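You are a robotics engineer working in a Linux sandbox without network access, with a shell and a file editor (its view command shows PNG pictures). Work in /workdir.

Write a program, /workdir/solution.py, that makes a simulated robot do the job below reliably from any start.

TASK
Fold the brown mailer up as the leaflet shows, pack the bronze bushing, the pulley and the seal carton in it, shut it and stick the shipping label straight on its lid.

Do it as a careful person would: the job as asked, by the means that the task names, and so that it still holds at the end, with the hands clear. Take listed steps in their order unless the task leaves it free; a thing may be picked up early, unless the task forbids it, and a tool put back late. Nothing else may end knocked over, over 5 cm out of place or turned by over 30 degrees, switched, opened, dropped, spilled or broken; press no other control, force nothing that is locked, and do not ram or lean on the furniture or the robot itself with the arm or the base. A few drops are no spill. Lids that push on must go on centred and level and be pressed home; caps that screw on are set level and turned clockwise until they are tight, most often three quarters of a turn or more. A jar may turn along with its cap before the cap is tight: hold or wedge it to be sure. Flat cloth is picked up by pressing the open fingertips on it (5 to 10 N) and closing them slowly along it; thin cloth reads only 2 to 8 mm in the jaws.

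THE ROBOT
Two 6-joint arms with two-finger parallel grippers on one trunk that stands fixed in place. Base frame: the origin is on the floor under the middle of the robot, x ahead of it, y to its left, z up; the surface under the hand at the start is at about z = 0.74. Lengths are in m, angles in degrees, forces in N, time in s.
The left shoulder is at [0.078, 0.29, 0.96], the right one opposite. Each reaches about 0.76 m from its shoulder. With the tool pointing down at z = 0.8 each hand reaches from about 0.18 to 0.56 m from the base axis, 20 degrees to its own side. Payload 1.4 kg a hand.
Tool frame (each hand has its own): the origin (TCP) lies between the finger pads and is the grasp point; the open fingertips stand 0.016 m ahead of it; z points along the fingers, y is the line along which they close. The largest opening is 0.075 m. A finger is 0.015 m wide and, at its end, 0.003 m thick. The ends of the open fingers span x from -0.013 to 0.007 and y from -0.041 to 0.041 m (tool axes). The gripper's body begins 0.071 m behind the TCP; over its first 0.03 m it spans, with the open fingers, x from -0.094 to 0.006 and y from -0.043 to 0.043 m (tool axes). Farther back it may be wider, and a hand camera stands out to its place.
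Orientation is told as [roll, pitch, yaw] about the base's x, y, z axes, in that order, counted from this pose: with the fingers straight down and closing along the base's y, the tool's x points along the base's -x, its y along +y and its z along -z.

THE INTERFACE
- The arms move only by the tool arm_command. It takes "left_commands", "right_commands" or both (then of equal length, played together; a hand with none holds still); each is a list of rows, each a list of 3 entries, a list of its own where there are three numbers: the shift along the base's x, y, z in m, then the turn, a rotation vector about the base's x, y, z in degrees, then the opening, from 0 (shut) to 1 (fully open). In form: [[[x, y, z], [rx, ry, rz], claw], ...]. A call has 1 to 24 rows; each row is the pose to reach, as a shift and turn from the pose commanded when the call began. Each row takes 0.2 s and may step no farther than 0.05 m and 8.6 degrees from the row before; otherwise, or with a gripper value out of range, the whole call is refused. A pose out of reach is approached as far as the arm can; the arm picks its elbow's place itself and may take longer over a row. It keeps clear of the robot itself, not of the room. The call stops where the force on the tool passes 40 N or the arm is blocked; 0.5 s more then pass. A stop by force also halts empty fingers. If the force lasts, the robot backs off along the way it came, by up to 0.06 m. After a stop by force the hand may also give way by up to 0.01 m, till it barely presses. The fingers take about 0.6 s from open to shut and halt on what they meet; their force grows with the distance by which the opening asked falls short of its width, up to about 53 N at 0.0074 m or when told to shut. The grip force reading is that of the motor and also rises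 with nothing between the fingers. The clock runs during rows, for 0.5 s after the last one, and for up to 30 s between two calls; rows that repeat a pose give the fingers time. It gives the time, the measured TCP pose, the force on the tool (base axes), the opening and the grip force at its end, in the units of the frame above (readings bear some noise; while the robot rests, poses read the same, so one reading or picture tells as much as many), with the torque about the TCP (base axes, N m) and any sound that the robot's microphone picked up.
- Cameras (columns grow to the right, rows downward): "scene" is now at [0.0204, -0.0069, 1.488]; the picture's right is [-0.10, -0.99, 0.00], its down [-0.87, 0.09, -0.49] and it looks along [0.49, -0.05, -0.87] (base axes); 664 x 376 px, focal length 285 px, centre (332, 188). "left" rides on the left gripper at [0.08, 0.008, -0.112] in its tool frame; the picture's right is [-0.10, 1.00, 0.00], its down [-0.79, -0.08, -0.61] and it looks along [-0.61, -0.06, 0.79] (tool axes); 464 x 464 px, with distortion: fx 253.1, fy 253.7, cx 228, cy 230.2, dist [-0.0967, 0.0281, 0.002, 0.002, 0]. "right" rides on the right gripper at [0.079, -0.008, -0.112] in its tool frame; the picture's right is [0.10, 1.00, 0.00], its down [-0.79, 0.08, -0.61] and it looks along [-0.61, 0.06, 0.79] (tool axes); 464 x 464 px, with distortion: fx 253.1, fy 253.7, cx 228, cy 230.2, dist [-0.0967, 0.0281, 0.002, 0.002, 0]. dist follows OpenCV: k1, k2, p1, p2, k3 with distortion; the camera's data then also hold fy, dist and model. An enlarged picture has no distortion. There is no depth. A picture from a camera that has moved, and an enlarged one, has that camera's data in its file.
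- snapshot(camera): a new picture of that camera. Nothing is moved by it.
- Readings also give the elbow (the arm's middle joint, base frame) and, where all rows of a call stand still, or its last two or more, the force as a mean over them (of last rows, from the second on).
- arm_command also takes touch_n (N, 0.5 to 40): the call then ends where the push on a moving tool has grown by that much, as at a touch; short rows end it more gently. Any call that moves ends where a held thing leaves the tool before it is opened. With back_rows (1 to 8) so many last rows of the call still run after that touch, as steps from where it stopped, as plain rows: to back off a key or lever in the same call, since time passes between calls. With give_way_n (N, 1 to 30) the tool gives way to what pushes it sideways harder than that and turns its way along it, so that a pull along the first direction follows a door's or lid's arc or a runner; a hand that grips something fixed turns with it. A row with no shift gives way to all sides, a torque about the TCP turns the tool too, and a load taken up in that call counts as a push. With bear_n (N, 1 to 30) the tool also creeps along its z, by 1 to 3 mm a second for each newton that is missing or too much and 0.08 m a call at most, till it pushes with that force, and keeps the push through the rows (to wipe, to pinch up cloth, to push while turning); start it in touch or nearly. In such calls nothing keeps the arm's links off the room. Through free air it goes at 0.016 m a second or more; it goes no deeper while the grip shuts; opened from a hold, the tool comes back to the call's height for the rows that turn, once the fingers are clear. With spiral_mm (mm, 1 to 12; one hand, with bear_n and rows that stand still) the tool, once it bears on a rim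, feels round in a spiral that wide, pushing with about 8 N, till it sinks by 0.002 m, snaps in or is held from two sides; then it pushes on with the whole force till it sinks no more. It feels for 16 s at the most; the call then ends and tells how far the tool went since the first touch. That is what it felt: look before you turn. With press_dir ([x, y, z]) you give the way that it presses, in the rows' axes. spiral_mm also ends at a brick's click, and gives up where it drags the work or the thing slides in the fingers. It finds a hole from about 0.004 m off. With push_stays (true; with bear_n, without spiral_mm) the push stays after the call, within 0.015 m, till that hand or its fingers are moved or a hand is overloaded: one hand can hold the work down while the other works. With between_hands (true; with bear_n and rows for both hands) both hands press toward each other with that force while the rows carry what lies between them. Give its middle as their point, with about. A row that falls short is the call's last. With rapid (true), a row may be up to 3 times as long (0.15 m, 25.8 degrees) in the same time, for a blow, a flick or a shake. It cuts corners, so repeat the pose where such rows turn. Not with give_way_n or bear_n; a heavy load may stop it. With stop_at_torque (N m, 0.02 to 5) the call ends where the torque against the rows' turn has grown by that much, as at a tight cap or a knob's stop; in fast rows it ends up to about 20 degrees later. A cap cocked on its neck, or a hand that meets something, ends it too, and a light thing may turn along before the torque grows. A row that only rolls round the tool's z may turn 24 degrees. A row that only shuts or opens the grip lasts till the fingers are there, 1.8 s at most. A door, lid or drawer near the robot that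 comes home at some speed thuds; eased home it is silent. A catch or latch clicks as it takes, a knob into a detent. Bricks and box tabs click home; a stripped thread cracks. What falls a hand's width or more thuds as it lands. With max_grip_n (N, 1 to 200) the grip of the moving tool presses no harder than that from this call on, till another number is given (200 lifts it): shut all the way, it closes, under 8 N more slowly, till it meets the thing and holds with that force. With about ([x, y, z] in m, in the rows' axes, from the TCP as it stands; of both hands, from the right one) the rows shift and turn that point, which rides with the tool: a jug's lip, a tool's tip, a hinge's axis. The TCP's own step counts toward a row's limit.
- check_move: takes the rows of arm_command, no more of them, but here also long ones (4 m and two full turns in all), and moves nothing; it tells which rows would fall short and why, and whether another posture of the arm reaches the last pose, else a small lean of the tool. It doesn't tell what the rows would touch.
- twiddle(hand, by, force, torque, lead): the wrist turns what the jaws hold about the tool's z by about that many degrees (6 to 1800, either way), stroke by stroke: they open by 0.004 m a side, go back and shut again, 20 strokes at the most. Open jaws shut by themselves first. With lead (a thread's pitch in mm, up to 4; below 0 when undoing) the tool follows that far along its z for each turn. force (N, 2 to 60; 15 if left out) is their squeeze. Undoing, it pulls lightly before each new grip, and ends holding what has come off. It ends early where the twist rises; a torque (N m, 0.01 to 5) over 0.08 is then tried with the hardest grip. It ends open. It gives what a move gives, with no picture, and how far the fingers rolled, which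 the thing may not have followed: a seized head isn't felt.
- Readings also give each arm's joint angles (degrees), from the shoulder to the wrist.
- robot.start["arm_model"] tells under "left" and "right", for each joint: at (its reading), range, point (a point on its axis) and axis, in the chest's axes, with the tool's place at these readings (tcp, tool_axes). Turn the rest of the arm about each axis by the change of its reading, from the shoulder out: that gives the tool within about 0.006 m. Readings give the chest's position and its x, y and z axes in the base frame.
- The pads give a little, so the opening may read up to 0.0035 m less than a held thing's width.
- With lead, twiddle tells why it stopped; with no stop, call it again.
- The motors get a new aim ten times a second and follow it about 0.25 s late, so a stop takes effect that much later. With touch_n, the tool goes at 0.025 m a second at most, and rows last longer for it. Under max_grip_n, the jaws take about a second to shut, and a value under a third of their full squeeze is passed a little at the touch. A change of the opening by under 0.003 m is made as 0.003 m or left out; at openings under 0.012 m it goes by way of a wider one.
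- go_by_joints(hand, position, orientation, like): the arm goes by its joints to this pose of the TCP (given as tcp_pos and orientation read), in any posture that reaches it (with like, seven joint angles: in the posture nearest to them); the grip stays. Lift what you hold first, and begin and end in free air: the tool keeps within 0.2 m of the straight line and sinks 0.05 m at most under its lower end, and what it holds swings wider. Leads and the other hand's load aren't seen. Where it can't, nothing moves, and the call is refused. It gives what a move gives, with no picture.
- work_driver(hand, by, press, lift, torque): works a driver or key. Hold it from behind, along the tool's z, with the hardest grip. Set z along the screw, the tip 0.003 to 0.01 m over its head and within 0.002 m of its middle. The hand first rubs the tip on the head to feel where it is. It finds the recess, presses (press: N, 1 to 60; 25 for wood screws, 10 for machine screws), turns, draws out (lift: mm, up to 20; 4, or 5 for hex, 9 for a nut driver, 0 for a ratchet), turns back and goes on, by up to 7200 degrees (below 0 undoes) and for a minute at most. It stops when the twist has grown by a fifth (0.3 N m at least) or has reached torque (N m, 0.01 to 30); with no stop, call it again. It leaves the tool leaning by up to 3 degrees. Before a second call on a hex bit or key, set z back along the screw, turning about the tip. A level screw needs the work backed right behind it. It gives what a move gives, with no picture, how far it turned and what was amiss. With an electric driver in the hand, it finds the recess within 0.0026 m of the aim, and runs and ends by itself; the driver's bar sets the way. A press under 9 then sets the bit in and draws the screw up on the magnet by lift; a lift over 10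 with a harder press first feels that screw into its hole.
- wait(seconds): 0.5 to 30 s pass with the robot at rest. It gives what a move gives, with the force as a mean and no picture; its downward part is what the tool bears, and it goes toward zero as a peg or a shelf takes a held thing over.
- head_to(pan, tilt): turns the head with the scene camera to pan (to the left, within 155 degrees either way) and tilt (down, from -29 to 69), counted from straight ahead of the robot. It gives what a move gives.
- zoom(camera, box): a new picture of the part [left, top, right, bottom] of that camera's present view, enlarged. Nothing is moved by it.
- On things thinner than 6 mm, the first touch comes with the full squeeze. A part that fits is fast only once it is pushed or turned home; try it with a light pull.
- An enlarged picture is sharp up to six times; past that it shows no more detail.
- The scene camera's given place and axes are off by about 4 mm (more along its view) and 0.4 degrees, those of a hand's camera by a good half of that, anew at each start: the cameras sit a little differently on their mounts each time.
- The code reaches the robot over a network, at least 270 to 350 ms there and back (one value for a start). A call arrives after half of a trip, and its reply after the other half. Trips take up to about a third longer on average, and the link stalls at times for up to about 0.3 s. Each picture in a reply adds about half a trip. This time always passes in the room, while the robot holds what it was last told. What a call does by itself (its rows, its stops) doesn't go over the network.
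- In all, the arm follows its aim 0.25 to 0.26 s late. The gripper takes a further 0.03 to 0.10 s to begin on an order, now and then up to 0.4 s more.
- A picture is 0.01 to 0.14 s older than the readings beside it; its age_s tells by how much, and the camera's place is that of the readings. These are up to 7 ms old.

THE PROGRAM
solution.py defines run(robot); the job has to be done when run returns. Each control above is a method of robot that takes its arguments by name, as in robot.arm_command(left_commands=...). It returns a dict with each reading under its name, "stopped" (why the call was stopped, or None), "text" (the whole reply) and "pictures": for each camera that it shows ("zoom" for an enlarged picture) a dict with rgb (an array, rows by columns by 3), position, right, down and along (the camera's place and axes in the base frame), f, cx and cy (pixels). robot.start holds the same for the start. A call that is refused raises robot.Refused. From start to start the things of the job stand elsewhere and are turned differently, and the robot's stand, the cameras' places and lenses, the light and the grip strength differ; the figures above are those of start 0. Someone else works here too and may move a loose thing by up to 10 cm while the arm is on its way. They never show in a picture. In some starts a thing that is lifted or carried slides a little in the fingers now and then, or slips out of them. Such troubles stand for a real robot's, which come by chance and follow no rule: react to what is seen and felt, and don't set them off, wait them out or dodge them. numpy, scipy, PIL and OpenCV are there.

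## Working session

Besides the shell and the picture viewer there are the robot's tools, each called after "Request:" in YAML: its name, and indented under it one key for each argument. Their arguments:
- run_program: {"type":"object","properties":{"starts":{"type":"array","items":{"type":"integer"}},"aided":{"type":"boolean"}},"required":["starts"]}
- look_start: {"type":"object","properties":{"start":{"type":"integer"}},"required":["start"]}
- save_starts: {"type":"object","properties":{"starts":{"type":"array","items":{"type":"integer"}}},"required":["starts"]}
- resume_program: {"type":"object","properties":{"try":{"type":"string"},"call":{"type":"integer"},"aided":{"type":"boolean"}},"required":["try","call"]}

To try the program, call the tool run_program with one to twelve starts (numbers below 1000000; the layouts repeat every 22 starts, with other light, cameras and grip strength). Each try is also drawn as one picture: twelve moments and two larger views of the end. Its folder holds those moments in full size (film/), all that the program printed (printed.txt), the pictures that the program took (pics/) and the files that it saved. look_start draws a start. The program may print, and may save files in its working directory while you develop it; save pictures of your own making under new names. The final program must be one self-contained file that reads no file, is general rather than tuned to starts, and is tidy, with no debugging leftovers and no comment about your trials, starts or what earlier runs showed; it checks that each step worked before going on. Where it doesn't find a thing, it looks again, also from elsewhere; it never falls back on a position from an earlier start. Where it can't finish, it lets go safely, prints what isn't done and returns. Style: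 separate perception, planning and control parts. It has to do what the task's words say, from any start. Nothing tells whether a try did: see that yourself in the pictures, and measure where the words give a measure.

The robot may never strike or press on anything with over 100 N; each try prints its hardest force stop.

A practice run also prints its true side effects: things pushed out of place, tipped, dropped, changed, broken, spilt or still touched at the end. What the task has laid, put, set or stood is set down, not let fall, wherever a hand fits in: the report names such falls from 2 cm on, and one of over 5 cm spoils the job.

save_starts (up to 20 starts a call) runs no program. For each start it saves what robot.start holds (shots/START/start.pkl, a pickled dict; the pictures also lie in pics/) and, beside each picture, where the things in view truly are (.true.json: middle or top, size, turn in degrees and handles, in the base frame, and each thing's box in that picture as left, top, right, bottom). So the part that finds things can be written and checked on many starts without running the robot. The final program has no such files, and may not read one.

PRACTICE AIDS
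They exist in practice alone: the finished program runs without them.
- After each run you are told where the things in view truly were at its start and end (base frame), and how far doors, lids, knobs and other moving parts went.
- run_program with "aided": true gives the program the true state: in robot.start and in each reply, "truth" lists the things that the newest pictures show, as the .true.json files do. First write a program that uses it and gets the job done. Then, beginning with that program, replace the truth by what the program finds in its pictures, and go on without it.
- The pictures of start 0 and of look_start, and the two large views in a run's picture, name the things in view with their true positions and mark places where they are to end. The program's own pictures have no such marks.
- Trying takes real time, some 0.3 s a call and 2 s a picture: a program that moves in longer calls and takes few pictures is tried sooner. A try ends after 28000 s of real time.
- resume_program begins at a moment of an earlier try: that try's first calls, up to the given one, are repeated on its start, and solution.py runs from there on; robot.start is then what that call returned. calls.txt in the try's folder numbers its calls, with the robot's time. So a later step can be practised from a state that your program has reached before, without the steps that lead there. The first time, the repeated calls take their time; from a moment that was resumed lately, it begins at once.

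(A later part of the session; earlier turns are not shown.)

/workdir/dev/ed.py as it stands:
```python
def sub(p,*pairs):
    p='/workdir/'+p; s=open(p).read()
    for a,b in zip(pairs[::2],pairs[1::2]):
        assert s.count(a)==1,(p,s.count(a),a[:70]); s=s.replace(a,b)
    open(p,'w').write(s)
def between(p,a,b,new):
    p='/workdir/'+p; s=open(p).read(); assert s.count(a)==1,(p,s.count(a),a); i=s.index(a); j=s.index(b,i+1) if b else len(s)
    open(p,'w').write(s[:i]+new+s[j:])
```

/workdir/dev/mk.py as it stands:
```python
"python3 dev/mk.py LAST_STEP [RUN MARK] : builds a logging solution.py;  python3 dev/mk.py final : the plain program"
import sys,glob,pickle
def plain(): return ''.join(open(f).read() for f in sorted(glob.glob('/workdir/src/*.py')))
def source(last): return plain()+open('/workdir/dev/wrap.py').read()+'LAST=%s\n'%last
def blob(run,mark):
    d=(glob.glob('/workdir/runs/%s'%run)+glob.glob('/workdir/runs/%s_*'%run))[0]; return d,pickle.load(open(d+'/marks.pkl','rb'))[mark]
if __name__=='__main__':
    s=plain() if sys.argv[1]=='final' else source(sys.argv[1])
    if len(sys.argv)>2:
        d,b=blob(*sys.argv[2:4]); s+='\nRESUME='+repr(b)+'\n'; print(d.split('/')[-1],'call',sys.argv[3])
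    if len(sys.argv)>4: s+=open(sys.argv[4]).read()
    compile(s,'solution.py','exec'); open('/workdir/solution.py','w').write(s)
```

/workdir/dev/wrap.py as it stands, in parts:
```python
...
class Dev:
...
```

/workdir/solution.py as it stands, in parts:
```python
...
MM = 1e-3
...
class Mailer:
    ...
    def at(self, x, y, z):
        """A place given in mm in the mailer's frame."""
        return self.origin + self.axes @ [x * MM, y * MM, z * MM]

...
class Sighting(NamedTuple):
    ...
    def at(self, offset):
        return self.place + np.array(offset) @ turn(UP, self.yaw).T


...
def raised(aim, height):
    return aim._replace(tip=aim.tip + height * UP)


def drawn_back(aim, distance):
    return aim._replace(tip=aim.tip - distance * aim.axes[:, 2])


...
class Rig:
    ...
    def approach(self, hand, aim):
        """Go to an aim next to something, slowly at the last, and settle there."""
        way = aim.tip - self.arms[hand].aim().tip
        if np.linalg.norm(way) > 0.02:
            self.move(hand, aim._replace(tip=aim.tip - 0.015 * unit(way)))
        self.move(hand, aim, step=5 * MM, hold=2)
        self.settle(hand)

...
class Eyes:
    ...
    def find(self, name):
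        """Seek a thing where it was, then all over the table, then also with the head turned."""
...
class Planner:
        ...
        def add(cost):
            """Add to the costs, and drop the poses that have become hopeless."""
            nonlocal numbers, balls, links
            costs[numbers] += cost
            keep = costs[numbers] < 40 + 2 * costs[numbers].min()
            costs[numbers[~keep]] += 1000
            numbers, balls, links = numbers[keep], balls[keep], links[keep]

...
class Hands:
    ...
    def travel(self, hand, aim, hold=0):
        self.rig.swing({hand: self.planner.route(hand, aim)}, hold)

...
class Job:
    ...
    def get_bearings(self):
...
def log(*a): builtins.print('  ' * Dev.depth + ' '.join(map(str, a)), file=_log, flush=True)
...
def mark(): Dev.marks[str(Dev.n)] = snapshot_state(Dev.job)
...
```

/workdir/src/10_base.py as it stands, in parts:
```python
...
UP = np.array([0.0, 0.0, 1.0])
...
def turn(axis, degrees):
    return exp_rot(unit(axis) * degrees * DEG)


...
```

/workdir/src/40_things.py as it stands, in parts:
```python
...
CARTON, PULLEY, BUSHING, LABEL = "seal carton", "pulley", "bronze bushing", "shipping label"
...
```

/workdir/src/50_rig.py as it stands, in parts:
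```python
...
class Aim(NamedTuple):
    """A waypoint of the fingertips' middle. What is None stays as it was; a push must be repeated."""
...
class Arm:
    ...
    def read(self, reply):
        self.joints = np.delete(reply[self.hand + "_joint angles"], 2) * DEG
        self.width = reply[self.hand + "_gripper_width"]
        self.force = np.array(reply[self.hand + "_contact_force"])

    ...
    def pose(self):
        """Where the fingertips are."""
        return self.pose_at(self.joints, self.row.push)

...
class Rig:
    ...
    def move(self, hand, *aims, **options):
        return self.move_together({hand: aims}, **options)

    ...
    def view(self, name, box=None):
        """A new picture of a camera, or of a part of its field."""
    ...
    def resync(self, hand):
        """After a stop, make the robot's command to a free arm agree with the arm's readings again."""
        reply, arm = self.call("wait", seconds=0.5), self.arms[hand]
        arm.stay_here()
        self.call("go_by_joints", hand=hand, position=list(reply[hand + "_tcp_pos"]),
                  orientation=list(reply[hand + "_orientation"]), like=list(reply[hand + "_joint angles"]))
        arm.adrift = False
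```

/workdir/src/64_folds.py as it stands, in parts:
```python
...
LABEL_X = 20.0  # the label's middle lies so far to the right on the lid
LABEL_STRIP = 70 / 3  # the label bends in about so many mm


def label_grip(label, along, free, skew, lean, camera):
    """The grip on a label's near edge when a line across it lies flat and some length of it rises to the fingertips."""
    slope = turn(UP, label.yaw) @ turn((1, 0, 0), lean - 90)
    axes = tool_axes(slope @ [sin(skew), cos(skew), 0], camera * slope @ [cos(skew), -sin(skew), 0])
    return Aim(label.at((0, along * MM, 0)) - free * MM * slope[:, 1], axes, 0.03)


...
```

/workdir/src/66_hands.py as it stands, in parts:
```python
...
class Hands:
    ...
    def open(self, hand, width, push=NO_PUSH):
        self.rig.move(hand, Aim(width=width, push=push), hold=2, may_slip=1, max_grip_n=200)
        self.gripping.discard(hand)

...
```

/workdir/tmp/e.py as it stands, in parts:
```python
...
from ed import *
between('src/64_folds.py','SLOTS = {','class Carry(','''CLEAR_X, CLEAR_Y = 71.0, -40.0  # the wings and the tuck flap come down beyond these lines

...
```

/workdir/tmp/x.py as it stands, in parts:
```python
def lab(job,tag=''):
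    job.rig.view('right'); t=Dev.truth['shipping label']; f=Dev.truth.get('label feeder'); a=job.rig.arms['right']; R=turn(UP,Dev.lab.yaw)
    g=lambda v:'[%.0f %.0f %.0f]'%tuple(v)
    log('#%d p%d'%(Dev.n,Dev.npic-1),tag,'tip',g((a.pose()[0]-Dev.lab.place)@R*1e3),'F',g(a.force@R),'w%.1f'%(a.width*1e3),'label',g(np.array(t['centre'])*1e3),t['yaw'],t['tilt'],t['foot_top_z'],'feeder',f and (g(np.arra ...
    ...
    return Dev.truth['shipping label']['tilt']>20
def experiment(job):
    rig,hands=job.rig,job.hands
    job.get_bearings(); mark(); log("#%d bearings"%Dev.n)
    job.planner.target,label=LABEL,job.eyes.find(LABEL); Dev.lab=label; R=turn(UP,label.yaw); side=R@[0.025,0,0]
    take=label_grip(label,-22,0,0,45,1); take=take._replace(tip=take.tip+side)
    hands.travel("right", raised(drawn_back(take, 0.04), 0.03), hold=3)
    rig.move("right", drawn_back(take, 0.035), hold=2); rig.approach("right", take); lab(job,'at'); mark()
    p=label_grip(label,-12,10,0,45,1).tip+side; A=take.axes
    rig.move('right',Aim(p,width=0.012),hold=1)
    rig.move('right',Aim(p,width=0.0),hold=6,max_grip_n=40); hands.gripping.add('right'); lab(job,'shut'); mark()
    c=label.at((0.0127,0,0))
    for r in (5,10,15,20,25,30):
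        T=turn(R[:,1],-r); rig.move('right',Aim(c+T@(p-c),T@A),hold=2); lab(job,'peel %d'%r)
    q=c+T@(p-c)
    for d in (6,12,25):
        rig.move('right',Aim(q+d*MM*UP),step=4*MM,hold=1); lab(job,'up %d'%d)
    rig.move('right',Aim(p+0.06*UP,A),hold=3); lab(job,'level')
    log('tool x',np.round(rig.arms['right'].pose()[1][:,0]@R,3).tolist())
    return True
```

```bash
cd /workdir && for s in 8 5 16; do tail -n +7 runs/103_start$s/log.txt | cut -c1-170; done
```

```text
#51 bearings
#52 spot shipping label p23 (414,-285,-88) q0.99 true (414,-281,815,-88) tilt 0
#58 p24 at tip [25 -23 -0] F [0 -2 2] w29.9 label [414 -281 815] -88.0 0 [0.815, 0.816] feeder ('[461 -280 777]', -88.0, 0)
#61 p25 shut tip [24 -20 6] F [-1 -1 -0] w0.5 label [414 -281 824] -88.0 0 [0.815, 0.832] feeder ('[461 -280 777]', -88.0, 0)
#63 p26 peel 5 tip [24 -19 7] F [1 -2 2] w0.5 label [415 -282 823] -87.0 13 [0.81, 0.836] feeder ('[461 -280 777]', -88.0, 0)
#65 p27 peel 10 tip [23 -18 10] F [0 -3 2] w0.5 label [415 -281 827] -87.0 13 [0.815, 0.838] feeder ('[461 -280 777]', -88.0, 0)
#67 p28 peel 15 tip [22 -17 13] F [1 -3 2] w0.5 label [417 -281 829] -87.0 13 [0.815, 0.842] feeder ('[461 -280 777]', -88.0, 0)
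#69 p29 peel 20 tip [22 -15 16] F [1 -2 4] w0.5 label [419 -282 830] -88.0 16 [0.815, 0.846] feeder ('[461 -280 777]', -88.0, 0)
#71 p30 peel 25 tip [19 -14 18] F [2 -3 5] w0.5 label [420 -281 832] -88.0 21 [0.815, 0.849] feeder ('[461 -280 777]', -88.0, 0)
#73 p31 peel 30 tip [18 -13 21] F [-0 -3 5] w0.5 label [422 -283 834] -89.0 26 [0.815, 0.852] feeder ('[461 -280 777]', -88.0, 0)
#75 p32 up 6 tip [20 -16 22] F [0 0 -2] w0.5 label [418 -282 834] -87.0 27 [0.815, 0.853] feeder ('[461 -280 777]', -88.0, 0)
#77 p33 up 12 tip [22 -19 25] F [0 1 -2] w0.5 label [412 -281 832] -86.0 32 [0.808, 0.856] feeder ('[461 -280 777]', -88.0, 0)
#79 p34 up 25 tip [23 -22 35] F [0 0 -2] w0.5 label [411 -283 837] -85.0 35 [0.807, 0.867] feeder ('[461 -280 777]', -88.0, 0)
#81 p35 level tip [24 -21 64] F [-1 -0 -2] w0.5 label [411 -280 880] -85.0 23 [0.866, 0.895] feeder ('[461 -280 777]', -88.0, 0)
tool x [1.0, 0.005, 0.003]
calls 81 real 143 s
#48 bearings
#49 spot shipping label p23 (384,-267,-94) q0.99 true (375,-267,815,-94) tilt 0
#55 p24 at tip [24 -22 0] F [0 -2 -1] w30.0 label [375 -267 815] -94.0 0 [0.815, 0.816] feeder ('[423 -270 777]', -94.0, 0)
#58 p25 shut tip [25 -20 10] F [0 -7 4] w0.4 label [377 -267 824] -94.0 0 [0.815, 0.832] feeder ('[423 -270 777]', -94.0, 0)
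#60 p26 peel 5 tip [24 -20 11] F [0 -7 7] w0.6 label [377 -267 824] -94.0 0 [0.815, 0.833] feeder ('[423 -270 777]', -94.0, 0)
#62 p27 peel 10 tip [25 -20 12] F [0 -7 6] w0.8 label [377 -267 825] -94.0 0 [0.815, 0.835] feeder ('[423 -270 777]', -94.0, 0)
#64 p28 peel 15 tip [24 -17 15] F [0 -2 2] w0.2 label [373 -263 825] -87.0 44 [0.795, 0.855] feeder ('[423 -270 777]', -94.0, 0)
#66 p29 peel 20 tip [24 -20 11] F [1 -2 1] w0.2 label [365 -262 820] -85.0 58 [0.781, 0.859] feeder ('[423 -270 777]', -94.0, 0)
#68 p30 peel 25 tip [22 -20 11] F [3 -3 2] w0.2 label [363 -261 818] -84.0 63 [0.776, 0.86] feeder ('[423 -270 777]', -94.0, 0)
#70 p31 peel 30 tip [22 -21 10] F [2 -2 1] w0.2 label [360 -261 815] -83.0 67 [0.77, 0.86] feeder ('[423 -270 777]', -94.0, 0)
#72 p32 up 6 tip [22 -21 17] F [1 -1 -2] w0.2 label [363 -261 821] -84.0 57 [0.78, 0.862] feeder ('[423 -270 777]', -94.0, 0)
#74 p33 up 12 tip [21 -20 23] F [-0 -0 -2] w0.2 label [367 -262 827] -85.0 44 [0.793, 0.861] feeder ('[423 -270 777]', -94.0, 0)
#76 p34 up 25 tip [22 -20 36] F [-0 0 -2] w0.2 label [369 -262 838] -85.0 43 [0.803, 0.874] feeder ('[423 -270 777]', -94.0, 0)
#78 p35 level tip [25 -22 65] F [-0 1 -0] w0.2 label [367 -264 885] -86.0 42 [0.86, 0.909] feeder ('[423 -270 777]', -94.0, 0)
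tool x [1.0, 0.002, 0.003]
calls 78 real 143 s
#49 bearings
#50 spot shipping label p23 (604,-303,-93) q0.99 true (607,-302,815,-93) tilt 0
#57 p24 at tip [25 -21 0] F [-1 -3 1] w29.9 label [607 -302 815] -93.0 0 [0.815, 0.816] feeder ('[654 -304 777]', -93.0, 0)
#60 p25 shut tip [24 -19 6] F [0 3 -4] w0.5 label [608 -302 824] -93.0 0 [0.815, 0.832] feeder ('[654 -304 777]', -93.0, 0)
#62 p26 peel 5 tip [22 -19 6] F [1 -3 1] w0.5 label [607 -302 823] -92.0 5 [0.813, 0.834] feeder ('[654 -304 777]', -93.0, 0)
#64 p27 peel 10 tip [25 -19 7] F [1 -3 1] w0.5 label [595 -302 824] -91.0 66 [0.787, 0.861] feeder ('[654 -304 777]', -93.0, 0)
#66 p28 peel 15 tip [23 -20 6] F [1 -4 1] w0.5 label [591 -299 821] -90.0 73 [0.78, 0.863] feeder ('[654 -304 777]', -93.0, 0)
#68 p29 peel 20 tip [22 -19 9] F [1 -4 1] w0.5 label [590 -298 822] -90.0 76 [0.777, 0.866] feeder ('[654 -304 777]', -93.0, 0)
#70 p30 peel 25 tip [23 -19 11] F [1 -3 3] w0.5 label [589 -297 823] -90.0 82 [0.776, 0.87] feeder ('[654 -304 777]', -93.0, 0)
#72 p31 peel 30 tip [22 -20 9] F [2 -3 1] w0.5 label [589 -296 818] -90.0 80 [0.77, 0.867] feeder ('[654 -304 777]', -93.0, 0)
#74 p32 up 6 tip [23 -20 11] F [1 1 -2] w0.5 label [590 -297 819] -89.0 77 [0.771, 0.867] feeder ('[654 -304 777]', -93.0, 0)
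#76 p33 up 12 tip [22 -20 19] F [1 1 -2] w0.5 label [595 -298 827] -90.0 66 [0.782, 0.871] feeder ('[654 -304 777]', -93.0, 0)
#78 p34 up 25 tip [23 -21 32] F [1 -0 -3] w0.5 label [604 -305 836] -91.0 30 [0.809, 0.863] feeder ('[654 -304 777]', -93.0, 0)
#80 p35 level tip [23 -21 63] F [-0 -0 -2] w0.5 label [604 -299 879] -91.0 13 [0.867, 0.89] feeder ('[654 -304 777]', -93.0, 0)
tool x [1.0, 0.005, 0.002]
calls 80 real 142 s
```

```bash
cd /workdir && python3 - <<'E'
import cv2,glob,numpy as np
rows=[]
for s in (8,5,16):
    fs=sorted(glob.glob('runs/103_start%d/pics/*_right.png'%s))[-11:]
    ims=[cv2.resize(cv2.imread(fs[k])[70:310,110:350],(300,300),interpolation=cv2.INTER_CUBIC) for k in (0,1,3,6,10)]
    rows.append(np.hstack(ims))
cv2.imwrite('tmp/a.png',np.vstack(rows))
E
```

```text
(no output)
```

View /workdir/tmp/a.png

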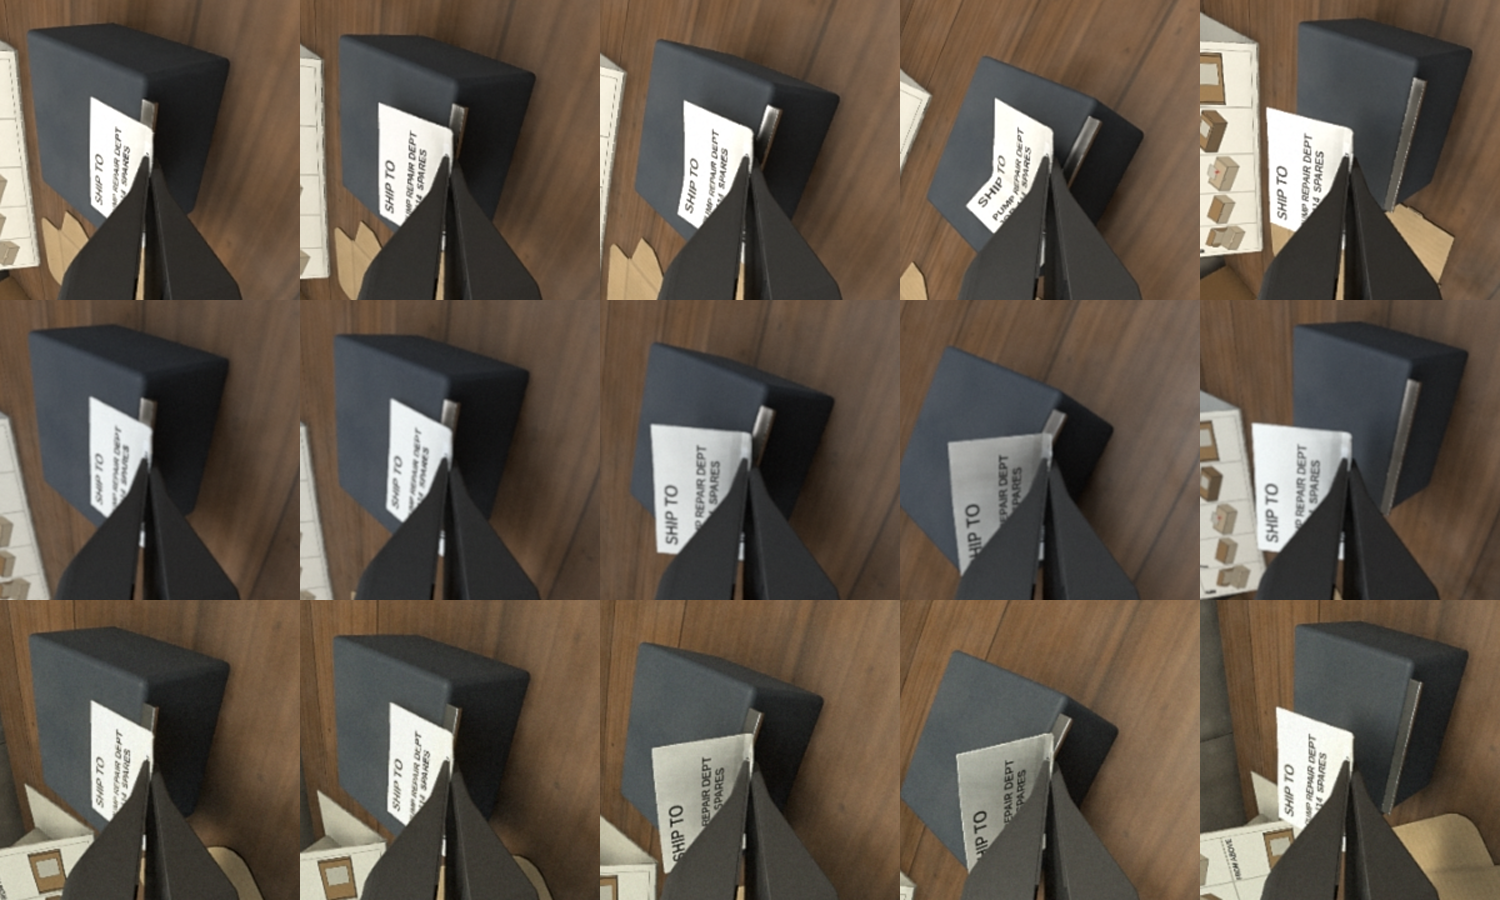

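```bash
cd /workdir && python3 - <<'E'
s=open('tmp/x.py').read()
s=s[:s.index('def experiment')]+'''def experiment(job):
    rig,hands=job.rig,job.hands
    label=Dev.lab=job.belief.things[LABEL]; R=turn(UP,label.yaw); a=rig.arms['right']
    rig.resync('right'); p,A=a.pose(); a.row=a.row._replace(width=0.0)
    def shot():
        v=rig.view('scene'); tip=a.pose()[0]; P=v.picture; d=tip-np.array(P['position']); u=P['cx']+P['f']*(d@P['right'])/(d@P['along']); w=P['cy']+P['f']*(d@P['down'])/(d@P['along'])
        rig.view('scene',(u-50,w-40,u+50,w+40))
    shot(); lab(job)
    for yaw in (45,90):
        rig.move('right',Aim(np.array([.42,-.12,.95]),turn(UP,yaw)@A),hold=3); shot(); lab(job)
    rig.move('right',Aim(None,turn((0,1,0),-0)@turn(UP,90)@turn(R[:,0],35)@A),hold=3); shot(); lab(job)
    return True
'''
open('tmp/x.py','w').write(s)
E
python3 dev/mk.py 8 103_start5 58 tmp/x.py
```

```text
103_start5 call 58
```

Request:
resume_program:
  try: "103_start5"
  call: 78
  aided: true

```text
start 5: the program ran to its end; ended at 168 s after 9 calls; force stops 0; side effects: mp label is still touched; picture: runs/104_start5/film.png
truly, at the start (base frame, m): brown mailer middle [0.353, 0.16, 0.741], turned -91.0 degrees; bronze bushing middle [0.293, 0.471, 0.749], turned 61.0 degrees; brown mailer inside top [0.357, 0.16, 0.743], turned -91.0 degrees; pulley middle [0.457, 0.446, 0.748], turned 45.0 degrees; seal carton middle [0.604, 0.357, 0.748], turned 109.0 degrees; shipping label middle [0.375, -0.267, 0.815], turned -94.0 degrees; label feeder middle [0.423, -0.27, 0.777], turned -94.0 degrees; brown mailer left front ear middle [0.274, 0.275, 0.741], turned to -0.0 degrees (shut 90.0, open 0.0); brown mailer left outer wall middle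 [0.356, 0.285, 0.741], turned to -0.0 degrees (shut 90.0, open 0.0); brown mailer left wall top middle [0.357, 0.32, 0.741], turned to -0.0 degrees (shut 90.0, open 0.0); brown mailer left inner wall middle [0.358, 0.354, 0.741], turned to -0.0 degrees (shut 90.0, open 0.0); brown mailer front wall middle [0.27, 0.162, 0.741], turned to 0.0 degrees (shut 90.0, open 0.0); brown mailer left back ear middle [0.437, 0.271, 0.741], turned to 0.0 degrees (shut 90.0, open 0.0); brown mailer back wall middle [0.436, 0.158, 0.741], turned to -0.0 degrees (shut 90.0, open 0.0); brown mailer right front ear middle [0.269, 0.05, 0.741], turned to -0.0 degrees (shut 90.0, open 0.0); brown mailer left lid wing middle [0.52, 0.261, 0.741], turned to 0.0 degrees (shut 90.0, open 0.0)
truly, at the end (base frame, m): brown mailer middle [0.353, 0.16, 0.741], turned -91.0 degrees; bronze bushing middle [0.293, 0.471, 0.749], turned 61.0 degrees; brown mailer inside top [0.357, 0.16, 0.743], turned -91.0 degrees; pulley middle [0.457, 0.446, 0.748], turned 45.0 degrees; seal carton middle [0.604, 0.357, 0.748], turned 109.0 degrees; shipping label middle [0.403, -0.096, 0.951], turned -41.0 degrees; label feeder middle [0.423, -0.27, 0.777], turned -94.0 degrees; brown mailer right inner wall middle [0.348, -0.033, 0.741], turned to -0.0 degrees (shut 90.0, open 0.0); brown mailer right wall top middle [0.349, 0.0, 0.741], turned to -0.0 degrees (shut 90.0, open 0.0); brown mailer right outer wall middle [0.35, 0.035, 0.741], turned to -0.0 degrees (shut 90.0, open 0.0); brown mailer right back ear middle [0.432, 0.046, 0.741], turned to 0.0 degrees (shut 90.0, open 0.0); brown mailer left inner wall middle [0.358, 0.354, 0.741], turned to -0.0 degrees (shut 90.0, open 0.0); brown mailer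 right lid wing middle [0.515, 0.051, 0.741], turned to 0.0 degrees (shut 90.0, open 0.0); brown mailer left wall top middle [0.357, 0.32, 0.741], turned to -0.0 degrees (shut 90.0, open 0.0); brown mailer right front ear middle [0.269, 0.05, 0.741], turned to -0.0 degrees (shut 90.0, open 0.0); brown mailer left front ear middle [0.274, 0.275, 0.741], turned to -0.0 degrees (shut 90.0, open 0.0)
truly, parts that move: brown mailer left front ear turns from 90 (shut) to 0 (open) degrees: -0 at the start, -0 to -0 on the way, -0 at the end; brown mailer left outer wall turns from 90 (shut) to 0 (open) degrees: -0 at the start, -0 to -0 on the way, -0 at the end; brown mailer left wall top turns from 90 (shut) to 0 (open) degrees: -0 at the start, -0 to -0 on the way, -0 at the end; brown mailer left inner wall turns from 90 (shut) to 0 (open) degrees: -0 at the start, -0 to -0 on the way, -0 at the end; brown mailer front wall turns from 90 (shut) to 0 (open) degrees: 0 at the start, 0 to 0 on the way, 0 at the end; brown mailer left back ear turns from 90 (shut) to 0 (open) degrees: 0 at the start, 0 to 0 on the way, 0 at the end; brown mailer back wall turns from 90 (shut) to 0 (open) degrees: -0 at the start, -0 to -0 on the way, -0 at the end; brown mailer right front ear turns from 90 (shut) to 0 (open) degrees: -0 at the start, -0 to -0 on the way, -0 at the end
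```

```bash
cd /workdir && d=$(ls -d runs/* | tail -1); cat $d/log.txt | cut -c1-190; python3 - <<E
import cv2,glob,numpy as np
fs=sorted(glob.glob('$d/pics/*_zoom.png'))
ims=[cv2.resize(cv2.imread(f),(600,480)) for f in fs]
while len(ims)<4: ims.append(ims[-1]*0)
cv2.imwrite('tmp/a.png',np.vstack([np.hstack(ims[:2]),np.hstack(ims[2:4])]))
E
```

```text
#63 p2  tip [24 -22 65] F [0 -0 -1] w0.2 label [367 -264 884] -86.0 42 [0.859, 0.909] feeder ('[423 -270 777]', -94.0, 0)
#67 p5  tip [-146 26 130] F [2 -3 -1] w0.2 label [403 -96 951] -41.0 42 [0.927, 0.976] feeder ('[423 -270 777]', -94.0, 0)
FAILED the right hand cannot reach [ 0.4 -0.1  0.9]
calls 67 real 14 s
```

View /workdir/tmp/a.png

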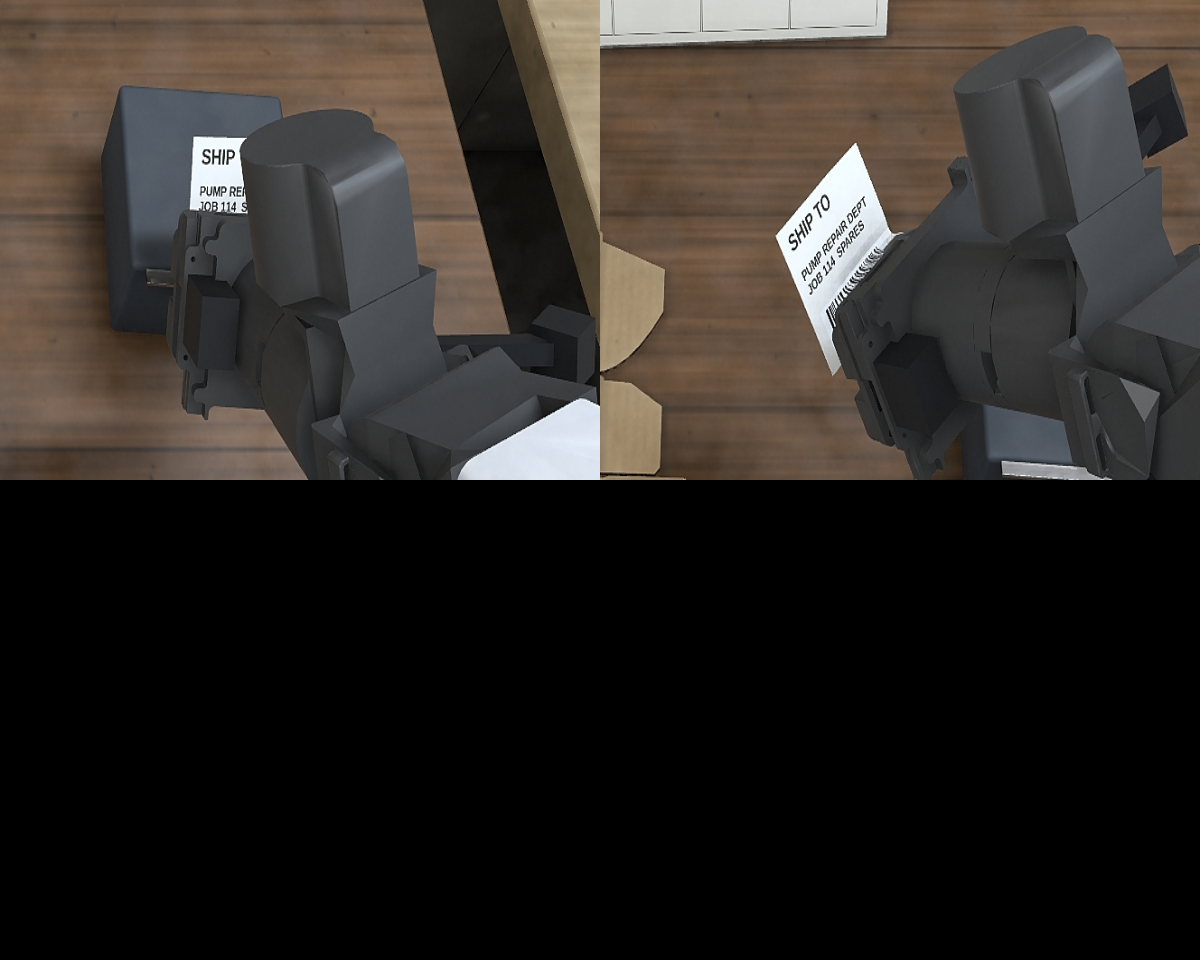

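```bash
cd /workdir && python3 - <<'E'
import sys; sys.path.insert(0,'dev')
from ed import *
sub('src/64_folds.py','''LABEL_STRIP = 70 / 3  # the label bends in about so many mm
''','''LABEL_STRIP = 70 / 3  # the label bends in about so many mm
LABEL_CORNER = 27.0  # it is held so far off its middle line, on the side toward which the fingers widen
''','''    """The grip on a label's near edge when a line across it lies flat and some length of it rises to the fingertips."""''',
'''    """The grip on a label's near corner when a line across it lies flat and some length of it rises to the fingertips."""''',
'''    return Aim(label.at((0, along * MM, 0)) - free * MM * slope[:, 1], axes, 0.03)
''','''    return Aim(label.at((-camera * LABEL_CORNER * MM, along * MM, 0)) - free * MM * slope[:, 1], axes, 0.03)


def peeling(label, skew, lean, camera):
    """Aims that shut on the corner standing out of the feeder, roll it up from the side and lift the label off."""
    shut = label_grip(label, LABEL_STRIP - 35, 10, skew, lean, camera)._replace(width=0.0)
    pivot, roll = label.at((-camera * 13 * MM, 0, 0)), turn(turn(UP, label.yaw)[:, 1], camera * 22)
    rolled = Aim(pivot + roll @ (shut.tip - pivot), roll @ shut.axes, 0.0)
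    return [shut, rolled, raised(rolled, 0.025), raised(shut, 0.07)]
''')
s=open('tmp/x.py').read()
s=s[:s.index('def experiment')]+'''def experiment(job):
    rig,hands=job.rig,job.hands
    job.get_bearings(); mark(); log("#%d bearings"%Dev.n)
    job.planner.target,label=LABEL,job.eyes.find(LABEL); Dev.lab=label; R=turn(UP,label.yaw)
    skew=0 if label.yaw<-75 and label.yaw>-110 else (15 if label.yaw>=-75 else -15)
    take=label_grip(label,-22,0,skew,45,1); shut,rolled,up,level=peeling(label,skew,45,1)
    hands.travel("right", raised(drawn_back(take, 0.04), 0.03), hold=3)
    rig.move("right", drawn_back(take, 0.035), hold=2); rig.approach("right", take); lab(job,'at skew %d'%skew); mark()
    rig.move('right',shut._replace(width=0.012),hold=1)
    rig.move('right',shut,hold=6,max_grip_n=40); hands.gripping.add('right'); lab(job,'shut'); mark()
    rig.move('right',rolled,spin=3,hold=2); lab(job,'rolled')
    rig.move('right',up,step=5*MM,hold=1); lab(job,'up')
    rig.move('right',level,hold=3); lab(job,'level'); mark()
    log('tool x',np.round(rig.arms['right'].pose()[1][:,0]@R,3).tolist())
    return True
'''
open('tmp/x.py','w').write(s)
import mk
open('solution.py','w').write(mk.source(8)+s)
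E
```

```text
(no output)
```

Request:
run_program:
  starts: [8,5,6,16]
  aided: true

```text
start 8: the program ran to its end; ended at 153 s after 68 calls; force stops 0; side effects: mp label is still touched; picture: runs/105_start8/film.png
truly, at the start (base frame, m): brown mailer middle [0.4, 0.042, 0.741], turned -87.0 degrees; bronze bushing middle [0.482, 0.263, 0.749], turned 91.0 degrees; brown mailer inside top [0.404, 0.042, 0.743], turned -87.0 degrees; pulley middle [0.33, 0.369, 0.748], turned -67.0 degrees; seal carton middle [0.436, 0.342, 0.748], turned 1.0 degrees; shipping label middle [0.414, -0.281, 0.815], turned -88.0 degrees; brown mailer left inner wall middle [0.388, 0.235, 0.741], turned to -0.0 degrees (shut 90.0, open 0.0); brown mailer left wall top middle [0.39, 0.201, 0.741], turned to -0.0 degrees (shut 90.0, open 0.0); brown mailer left front ear middle [0.312, 0.149, 0.741], turned to -0.0 degrees (shut 90.0, open 0.0); brown mailer left outer wall middle [0.392, 0.166, 0.741], turned to -0.0 degrees (shut 90.0, open 0.0); brown mailer right front ear middle [0.325, -0.076, 0.741], turned to -0.0 degrees (shut 90.0, open 0.0); brown mailer front wall middle [0.317, 0.037, 0.741], turned to 0.0 degrees (shut 90.0, open 0.0); brown mailer right outer wall middle [0.407, -0.083, 0.741], turned to -0.0 degrees (shut 90.0, open 0.0); brown mailer left back ear middle [0.475, 0.159, 0.741], turned to 0.0 degrees (shut 90.0, open 0.0); brown mailer right wall top middle [0.409, -0.118, 0.741], turned to -0.0 degrees (shut 90.0, open 0.0); brown mailer right inner wall middle [0.411, -0.152, 0.741], turned to -0.0 degrees (shut 90.0, open 0.0)
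truly, at the end (base frame, m): brown mailer middle [0.4, 0.042, 0.741], turned -87.0 degrees; bronze bushing middle [0.482, 0.263, 0.749], turned 91.0 degrees; brown mailer inside top [0.404, 0.042, 0.743], turned -87.0 degrees; pulley middle [0.33, 0.369, 0.748], turned -67.0 degrees; seal carton middle [0.436, 0.342, 0.748], turned 1.0 degrees; shipping label middle [0.408, -0.282, 0.873], turned -90.0 degrees; label feeder middle [0.462, -0.279, 0.777], turned -88.0 degrees; brown mailer right inner wall middle [0.411, -0.152, 0.741], turned to -0.0 degrees (shut 90.0, open 0.0); brown mailer right wall top middle [0.409, -0.118, 0.741], turned to -0.0 degrees (shut 90.0, open 0.0); brown mailer right outer wall middle [0.407, -0.083, 0.741], turned to -0.0 degrees (shut 90.0, open 0.0); brown mailer right front ear middle [0.325, -0.076, 0.741], turned to -0.0 degrees (shut 90.0, open 0.0); brown mailer right back ear middle [0.488, -0.066, 0.741], turned to 0.0 degrees (shut 90.0, open 0.0); brown mailer right lid wing middle [0.57, -0.054, 0.741], turned to 0.0 degrees (shut 90.0, open 0.0); brown mailer front wall middle [0.317, 0.037, 0.741], turned to 0.0 degrees (shut 90.0, open 0.0); brown mailer back wall middle [0.483, 0.046, 0.741], turned to -0.0 degrees (shut 90.0, open 0.0); brown mailer left inner wall middle [0.388, 0.235, 0.741], turned to -0.0 degrees (shut 90.0, open 0.0)
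truly, parts that move: brown mailer left inner wall turns from 90 (shut) to 0 (open) degrees: -0 at the start, -0 to -0 on the way, -0 at the end; brown mailer left wall top turns from 90 (shut) to 0 (open) degrees: -0 at the start, -0 to -0 on the way, -0 at the end; brown mailer left front ear turns from 90 (shut) to 0 (open) degrees: -0 at the start, -0 to -0 on the way, -0 at the end; brown mailer left outer wall turns from 90 (shut) to 0 (open) degrees: -0 at the start, -0 to -0 on the way, -0 at the end; brown mailer right front ear turns from 90 (shut) to 0 (open) degrees: -0 at the start, -0 to -0 on the way, -0 at the end; brown mailer front wall turns from 90 (shut) to 0 (open) degrees: 0 at the start, 0 to 0 on the way, 0 at the end; brown mailer right outer wall turns from 90 (shut) to 0 (open) degrees: -0 at the start, -0 to -0 on the way, -0 at the end; brown mailer left back ear turns from 90 (shut) to 0 (open) degrees: 0 at the start, 0 to 0 on the way, 0 at the end

start 5: the program ran to its end; ended at 117 s after 49 calls; force stops 0; side effects: none; picture: runs/105_start5/film.png
truly, at the start (base frame, m): brown mailer middle [0.353, 0.16, 0.741], turned -91.0 degrees; bronze bushing middle [0.293, 0.471, 0.749], turned 61.0 degrees; brown mailer inside top [0.357, 0.16, 0.743], turned -91.0 degrees; pulley middle [0.457, 0.446, 0.748], turned 45.0 degrees; seal carton middle [0.604, 0.357, 0.748], turned 109.0 degrees; shipping label middle [0.375, -0.267, 0.815], turned -94.0 degrees; label feeder middle [0.423, -0.27, 0.777], turned -94.0 degrees; brown mailer left front ear middle [0.274, 0.275, 0.741], turned to -0.0 degrees (shut 90.0, open 0.0); brown mailer left outer wall middle [0.356, 0.285, 0.741], turned to -0.0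 degrees (shut 90.0, open 0.0); brown mailer left wall top middle [0.357, 0.32, 0.741], turned to -0.0 degrees (shut 90.0, open 0.0); brown mailer left inner wall middle [0.358, 0.354, 0.741], turned to -0.0 degrees (shut 90.0, open 0.0); brown mailer front wall middle [0.27, 0.162, 0.741], turned to 0.0 degrees (shut 90.0, open 0.0); brown mailer left back ear middle [0.437, 0.271, 0.741], turned to 0.0 degrees (shut 90.0, open 0.0); brown mailer back wall middle [0.436, 0.158, 0.741], turned to -0.0 degrees (shut 90.0, open 0.0); brown mailer right front ear middle [0.269, 0.05, 0.741], turned to -0.0 degrees (shut 90.0, open 0.0); brown mailer left lid wing middle [0.52, 0.261, 0.741], turned to 0.0 degrees (shut 90.0, open 0.0)
truly, at the end (base frame, m): brown mailer middle [0.353, 0.16, 0.741], turned -91.0 degrees; bronze bushing middle [0.293, 0.471, 0.749], turned 61.0 degrees; brown mailer inside top [0.357, 0.16, 0.743], turned -91.0 degrees; pulley middle [0.457, 0.446, 0.748], turned 45.0 degrees; seal carton middle [0.604, 0.357, 0.748], turned 109.0 degrees; shipping label middle [0.375, -0.267, 0.815], turned -94.0 degrees; brown mailer left inner wall middle [0.358, 0.354, 0.741], turned to -0.0 degrees (shut 90.0, open 0.0); brown mailer left wall top middle [0.357, 0.32, 0.741], turned to -0.0 degrees (shut 90.0, open 0.0); brown mailer left front ear middle [0.274, 0.275, 0.741], turned to -0.0 degrees (shut 90.0, open 0.0); brown mailer left outer wall middle [0.356, 0.285, 0.741], turned to -0.0 degrees (shut 90.0, open 0.0); label feeder middle [0.423, -0.27, 0.777], turned -94.0 degrees; brown mailer left back ear middle [0.437, 0.271, 0.741], turned to 0.0 degrees (shut 90.0, open 0.0); brown mailer front wall middle [0.27, 0.162, 0.741],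 turned to 0.0 degrees (shut 90.0, open 0.0); brown mailer left lid wing middle [0.52, 0.261, 0.741], turned to 0.0 degrees (shut 90.0, open 0.0); brown mailer back wall middle [0.436, 0.158, 0.741], turned to -0.0 degrees (shut 90.0, open 0.0)
truly, parts that move: brown mailer left front ear turns from 90 (shut) to 0 (open) degrees: -0 at the start, -0 to -0 on the way, -0 at the end; brown mailer left outer wall turns from 90 (shut) to 0 (open) degrees: -0 at the start, -0 to -0 on the way, -0 at the end; brown mailer left wall top turns from 90 (shut) to 0 (open) degrees: -0 at the start, -0 to -0 on the way, -0 at the end; brown mailer left inner wall turns from 90 (shut) to 0 (open) degrees: -0 at the start, -0 to -0 on the way, -0 at the end; brown mailer front wall turns from 90 (shut) to 0 (open) degrees: 0 at the start, 0 to 0 on the way, 0 at the end; brown mailer left back ear turns from 90 (shut) to 0 (open) degrees: 0 at the start, 0 to 0 on the way, 0 at the end; brown mailer back wall turns from 90 (shut) to 0 (open) degrees: -0 at the start, -0 to -0 on the way, -0 at the end; brown mailer right front ear turns from 90 (shut) to 0 (open) degrees: -0 at the start, -0 to -0 on the way, -0 at the end

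start 6: the program ran to its end; ended at 122 s after 50 calls; force stops 0; side effects: none; picture: runs/105_start6/film.png
truly, at the start (base frame, m): brown mailer middle [0.545, 0.021, 0.741], turned 80.0 degrees; bronze bushing middle [0.336, 0.26, 0.749], turned -6.0 degrees; brown mailer inside top [0.541, 0.022, 0.743], turned 80.0 degrees; pulley middle [0.624, 0.361, 0.748], turned 3.0 degrees; seal carton middle [0.437, 0.252, 0.748], turned 59.0 degrees; shipping label middle [0.448, -0.389, 0.815], turned -59.0 degrees; brown mailer right lid wing middle [0.401, 0.153, 0.741], turned to 0.0 degrees (shut 90.0, open 0.0); brown mailer left lid wing middle [0.365, -0.054, 0.741], turned to 0.0 degrees (shut 90.0, open 0.0); brown mailer tuck flap middle [0.307, 0.063, 0.741], turned to -0.0 degrees (shut 90.0, open 0.0); brown mailer left back ear middle [0.446, -0.076, 0.741], turned to 0.0 degrees (shut 90.0, open 0.0); brown mailer lid middle [0.383, 0.049, 0.741], turned to -0.0 degrees (shut 90.0, open 0.0); brown mailer right back ear middle [0.484, 0.146, 0.741], turned to 0.0 degrees (shut 90.0, open 0.0); brown mailer back wall middle [0.463, 0.036, 0.741], turned to -0.0 degrees (shut 90.0, open 0.0); brown mailer left wall top middle [0.518, -0.136, 0.741], turned to -0.0 degrees (shut 90.0, open 0.0); brown mailer left inner wall middle [0.512, -0.17, 0.741], turned to -0.0 degrees (shut 90.0, open 0.0); brown mailer left outer wall middle [0.524, -0.102, 0.741], turned to -0.0 degrees (shut 90.0, open 0.0)
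truly, at the end (base frame, m): brown mailer middle [0.545, 0.021, 0.741], turned 80.0 degrees; bronze bushing middle [0.336, 0.26, 0.749], turned -6.0 degrees; brown mailer inside top [0.541, 0.022, 0.743], turned 80.0 degrees; pulley middle [0.624, 0.361, 0.748], turned 3.0 degrees; seal carton middle [0.437, 0.252, 0.748], turned 59.0 degrees; shipping label middle [0.448, -0.389, 0.815], turned -59.0 degrees; label feeder middle [0.489, -0.365, 0.777], turned -59.0 degrees; brown mailer right lid wing middle [0.401, 0.153, 0.741], turned to 0.0 degrees (shut 90.0, open 0.0)
truly, parts that move: brown mailer right lid wing turns from 90 (shut) to 0 (open) degrees: 0 at the start, 0 to 0 on the way, 0 at the end; brown mailer left lid wing turns from 90 (shut) to 0 (open) degrees: 0 at the start, 0 to 0 on the way, 0 at the end; brown mailer tuck flap turns from 90 (shut) to 0 (open) degrees: -0 at the start, -0 to -0 on the way, -0 at the end; brown mailer left back ear turns from 90 (shut) to 0 (open) degrees: 0 at the start, 0 to 0 on the way, 0 at the end; brown mailer lid turns from 90 (shut) to 0 (open) degrees: -0 at the start, -0 to -0 on the way, -0 at the end; brown mailer right back ear turns from 90 (shut) to 0 (open) degrees: 0 at the start, 0 to 0 on the way, 0 at the end; brown mailer back wall turns from 90 (shut) to 0 (open) degrees: -0 at the start, -0 to -0 on the way, -0 at the end; brown mailer left wall top turns from 90 (shut) to 0 (open) degrees: -0 at the start, -0 to -0 on the way, -0 at the end

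start 16: the program ran to its end; ended at 119 s after 50 calls; force stops 0; side effects: none; picture: runs/105_start16/film.png
truly, at the start (base frame, m): brown mailer middle [0.431, 0.008, 0.741], turned -136.0 degrees; bronze bushing middle [0.496, 0.224, 0.749], turned -100.0 degrees; brown mailer inside top [0.434, 0.005, 0.743], turned -136.0 degrees; pulley middle [0.417, 0.299, 0.748], turned -156.0 degrees; seal carton middle [0.623, 0.241, 0.748], turned -107.0 degrees; shipping label middle [0.607, -0.302, 0.815], turned -93.0 degrees; brown mailer front wall middle [0.373, 0.067, 0.741], turned to 0.0 degrees (shut 90.0, open 0.0); brown mailer left front ear middle [0.455, 0.145, 0.741], turned to -0.0 degrees (shut 90.0, open 0.0); brown mailer right front ear middle [0.294, -0.013, 0.741], turned to -0.0 degrees (shut 90.0, open 0.0); brown mailer left outer wall middle [0.521, 0.095, 0.741], turned to -0.0 degrees (shut 90.0, open 0.0); brown mailer right outer wall middle [0.342, -0.08, 0.741], turned to -0.0 degrees (shut 90.0, open 0.0); brown mailer left wall top middle [0.546, 0.119, 0.741], turned to -0.0 degrees (shut 90.0, open 0.0); brown mailer right inner wall middle [0.293, -0.128, 0.741], turned to -0.0 degrees (shut 90.0, open 0.0); brown mailer right lid wing middle [0.471, -0.183, 0.741], turned to 0.0 degrees (shut 90.0, open 0.0); brown mailer right wall top middle [0.317, -0.104, 0.741], turned to -0.0 degrees (shut 90.0, open 0.0); brown mailer left inner wall middle [0.57, 0.143, 0.741], turned to -0.0 degrees (shut 90.0, open 0.0)
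truly, at the end (base frame, m): brown mailer middle [0.431, 0.008, 0.741], turned -136.0 degrees; bronze bushing middle [0.496, 0.224, 0.749], turned -100.0 degrees; brown mailer inside top [0.434, 0.005, 0.743], turned -136.0 degrees; pulley middle [0.417, 0.299, 0.748], turned -156.0 degrees; seal carton middle [0.623, 0.241, 0.748], turned -107.0 degrees; shipping label middle [0.607, -0.302, 0.815], turned -93.0 degrees; brown mailer right inner wall middle [0.293, -0.128, 0.741], turned to -0.0 degrees (shut 90.0, open 0.0); brown mailer right lid wing middle [0.471, -0.183, 0.741], turned to 0.0 degrees (shut 90.0, open 0.0)
truly, parts that move: brown mailer front wall turns from 90 (shut) to 0 (open) degrees: 0 at the start, 0 to 0 on the way, 0 at the end; brown mailer left front ear turns from 90 (shut) to 0 (open) degrees: -0 at the start, -0 to -0 on the way, -0 at the end; brown mailer right front ear turns from 90 (shut) to 0 (open) degrees: -0 at the start, -0 to -0 on the way, -0 at the end; brown mailer left outer wall turns from 90 (shut) to 0 (open) degrees: -0 at the start, -0 to -0 on the way, -0 at the end; brown mailer right outer wall turns from 90 (shut) to 0 (open) degrees: -0 at the start, -0 to -0 on the way, -0 at the end; brown mailer left wall top turns from 90 (shut) to 0 (open) degrees: -0 at the start, -0 to -0 on the way, -0 at the end; brown mailer right inner wall turns from 90 (shut) to 0 (open) degrees: -0 at the start, -0 to -0 on the way, -0 at the end; brown mailer right lid wing turns from 90 (shut) to 0 (open) degrees: 0 at the start, 0 to 0 on the way, 0 at the end
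```

```bash
cd /workdir && for s in 8 5 6 16; do tail -n +8 runs/105_start$s/log.txt | cut -c1-170; done
```

```text
#52 spot shipping label p23 (414,-285,-88) q0.99 true (414,-281,815,-88) tilt 0
#59 p24 at skew 0 tip [-26 -22 0] F [1 -2 1] w29.9 label [414 -281 815] -88.0 0 [0.815, 0.816] feeder ('[461 -280 777]', -88.0, 0)
#62 p25 shut tip [-26 -21 7] F [-0 -2 0] w0.2 label [414 -281 824] -88.0 0 [0.815, 0.832] feeder ('[461 -279 777]', -88.0, 0)
#64 p26 rolled tip [-22 -20 11] F [-1 -0 1] w0.2 label [414 -282 828] -88.0 0 [0.815, 0.841] feeder ('[462 -279 777]', -88.0, 0)
#66 p27 up tip [-24 -21 32] F [0 -0 -3] w0.2 label [415 -279 839] -84.0 26 [0.815, 0.863] feeder ('[462 -279 777]', -88.0, 0)
#68 p28 level tip [-26 -20 75] F [1 1 -2] w0.2 label [408 -282 873] -90.0 52 [0.845, 0.902] feeder ('[462 -279 777]', -88.0, 0)
tool x [1.0, 0.002, 0.002]
calls 68 real 138 s
#49 spot shipping label p23 (387,-268,176) q0.87 true (375,-267,815,-94) tilt 0
FAILED the right hand cannot reach [ 0.4 -0.2  0.9]
calls 49 real 100 s
#50 spot shipping label p23 (449,-390,-59) q0.99 true (448,-389,815,-59) tilt 0
FAILED the right hand cannot reach [ 0.4 -0.4  0.9]
calls 50 real 102 s
#50 spot shipping label p23 (605,-304,174) q0.88 true (607,-302,815,-93) tilt 0
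FAILED the right hand cannot reach [ 0.6 -0.3  0.9]
calls 50 real 101 s
```

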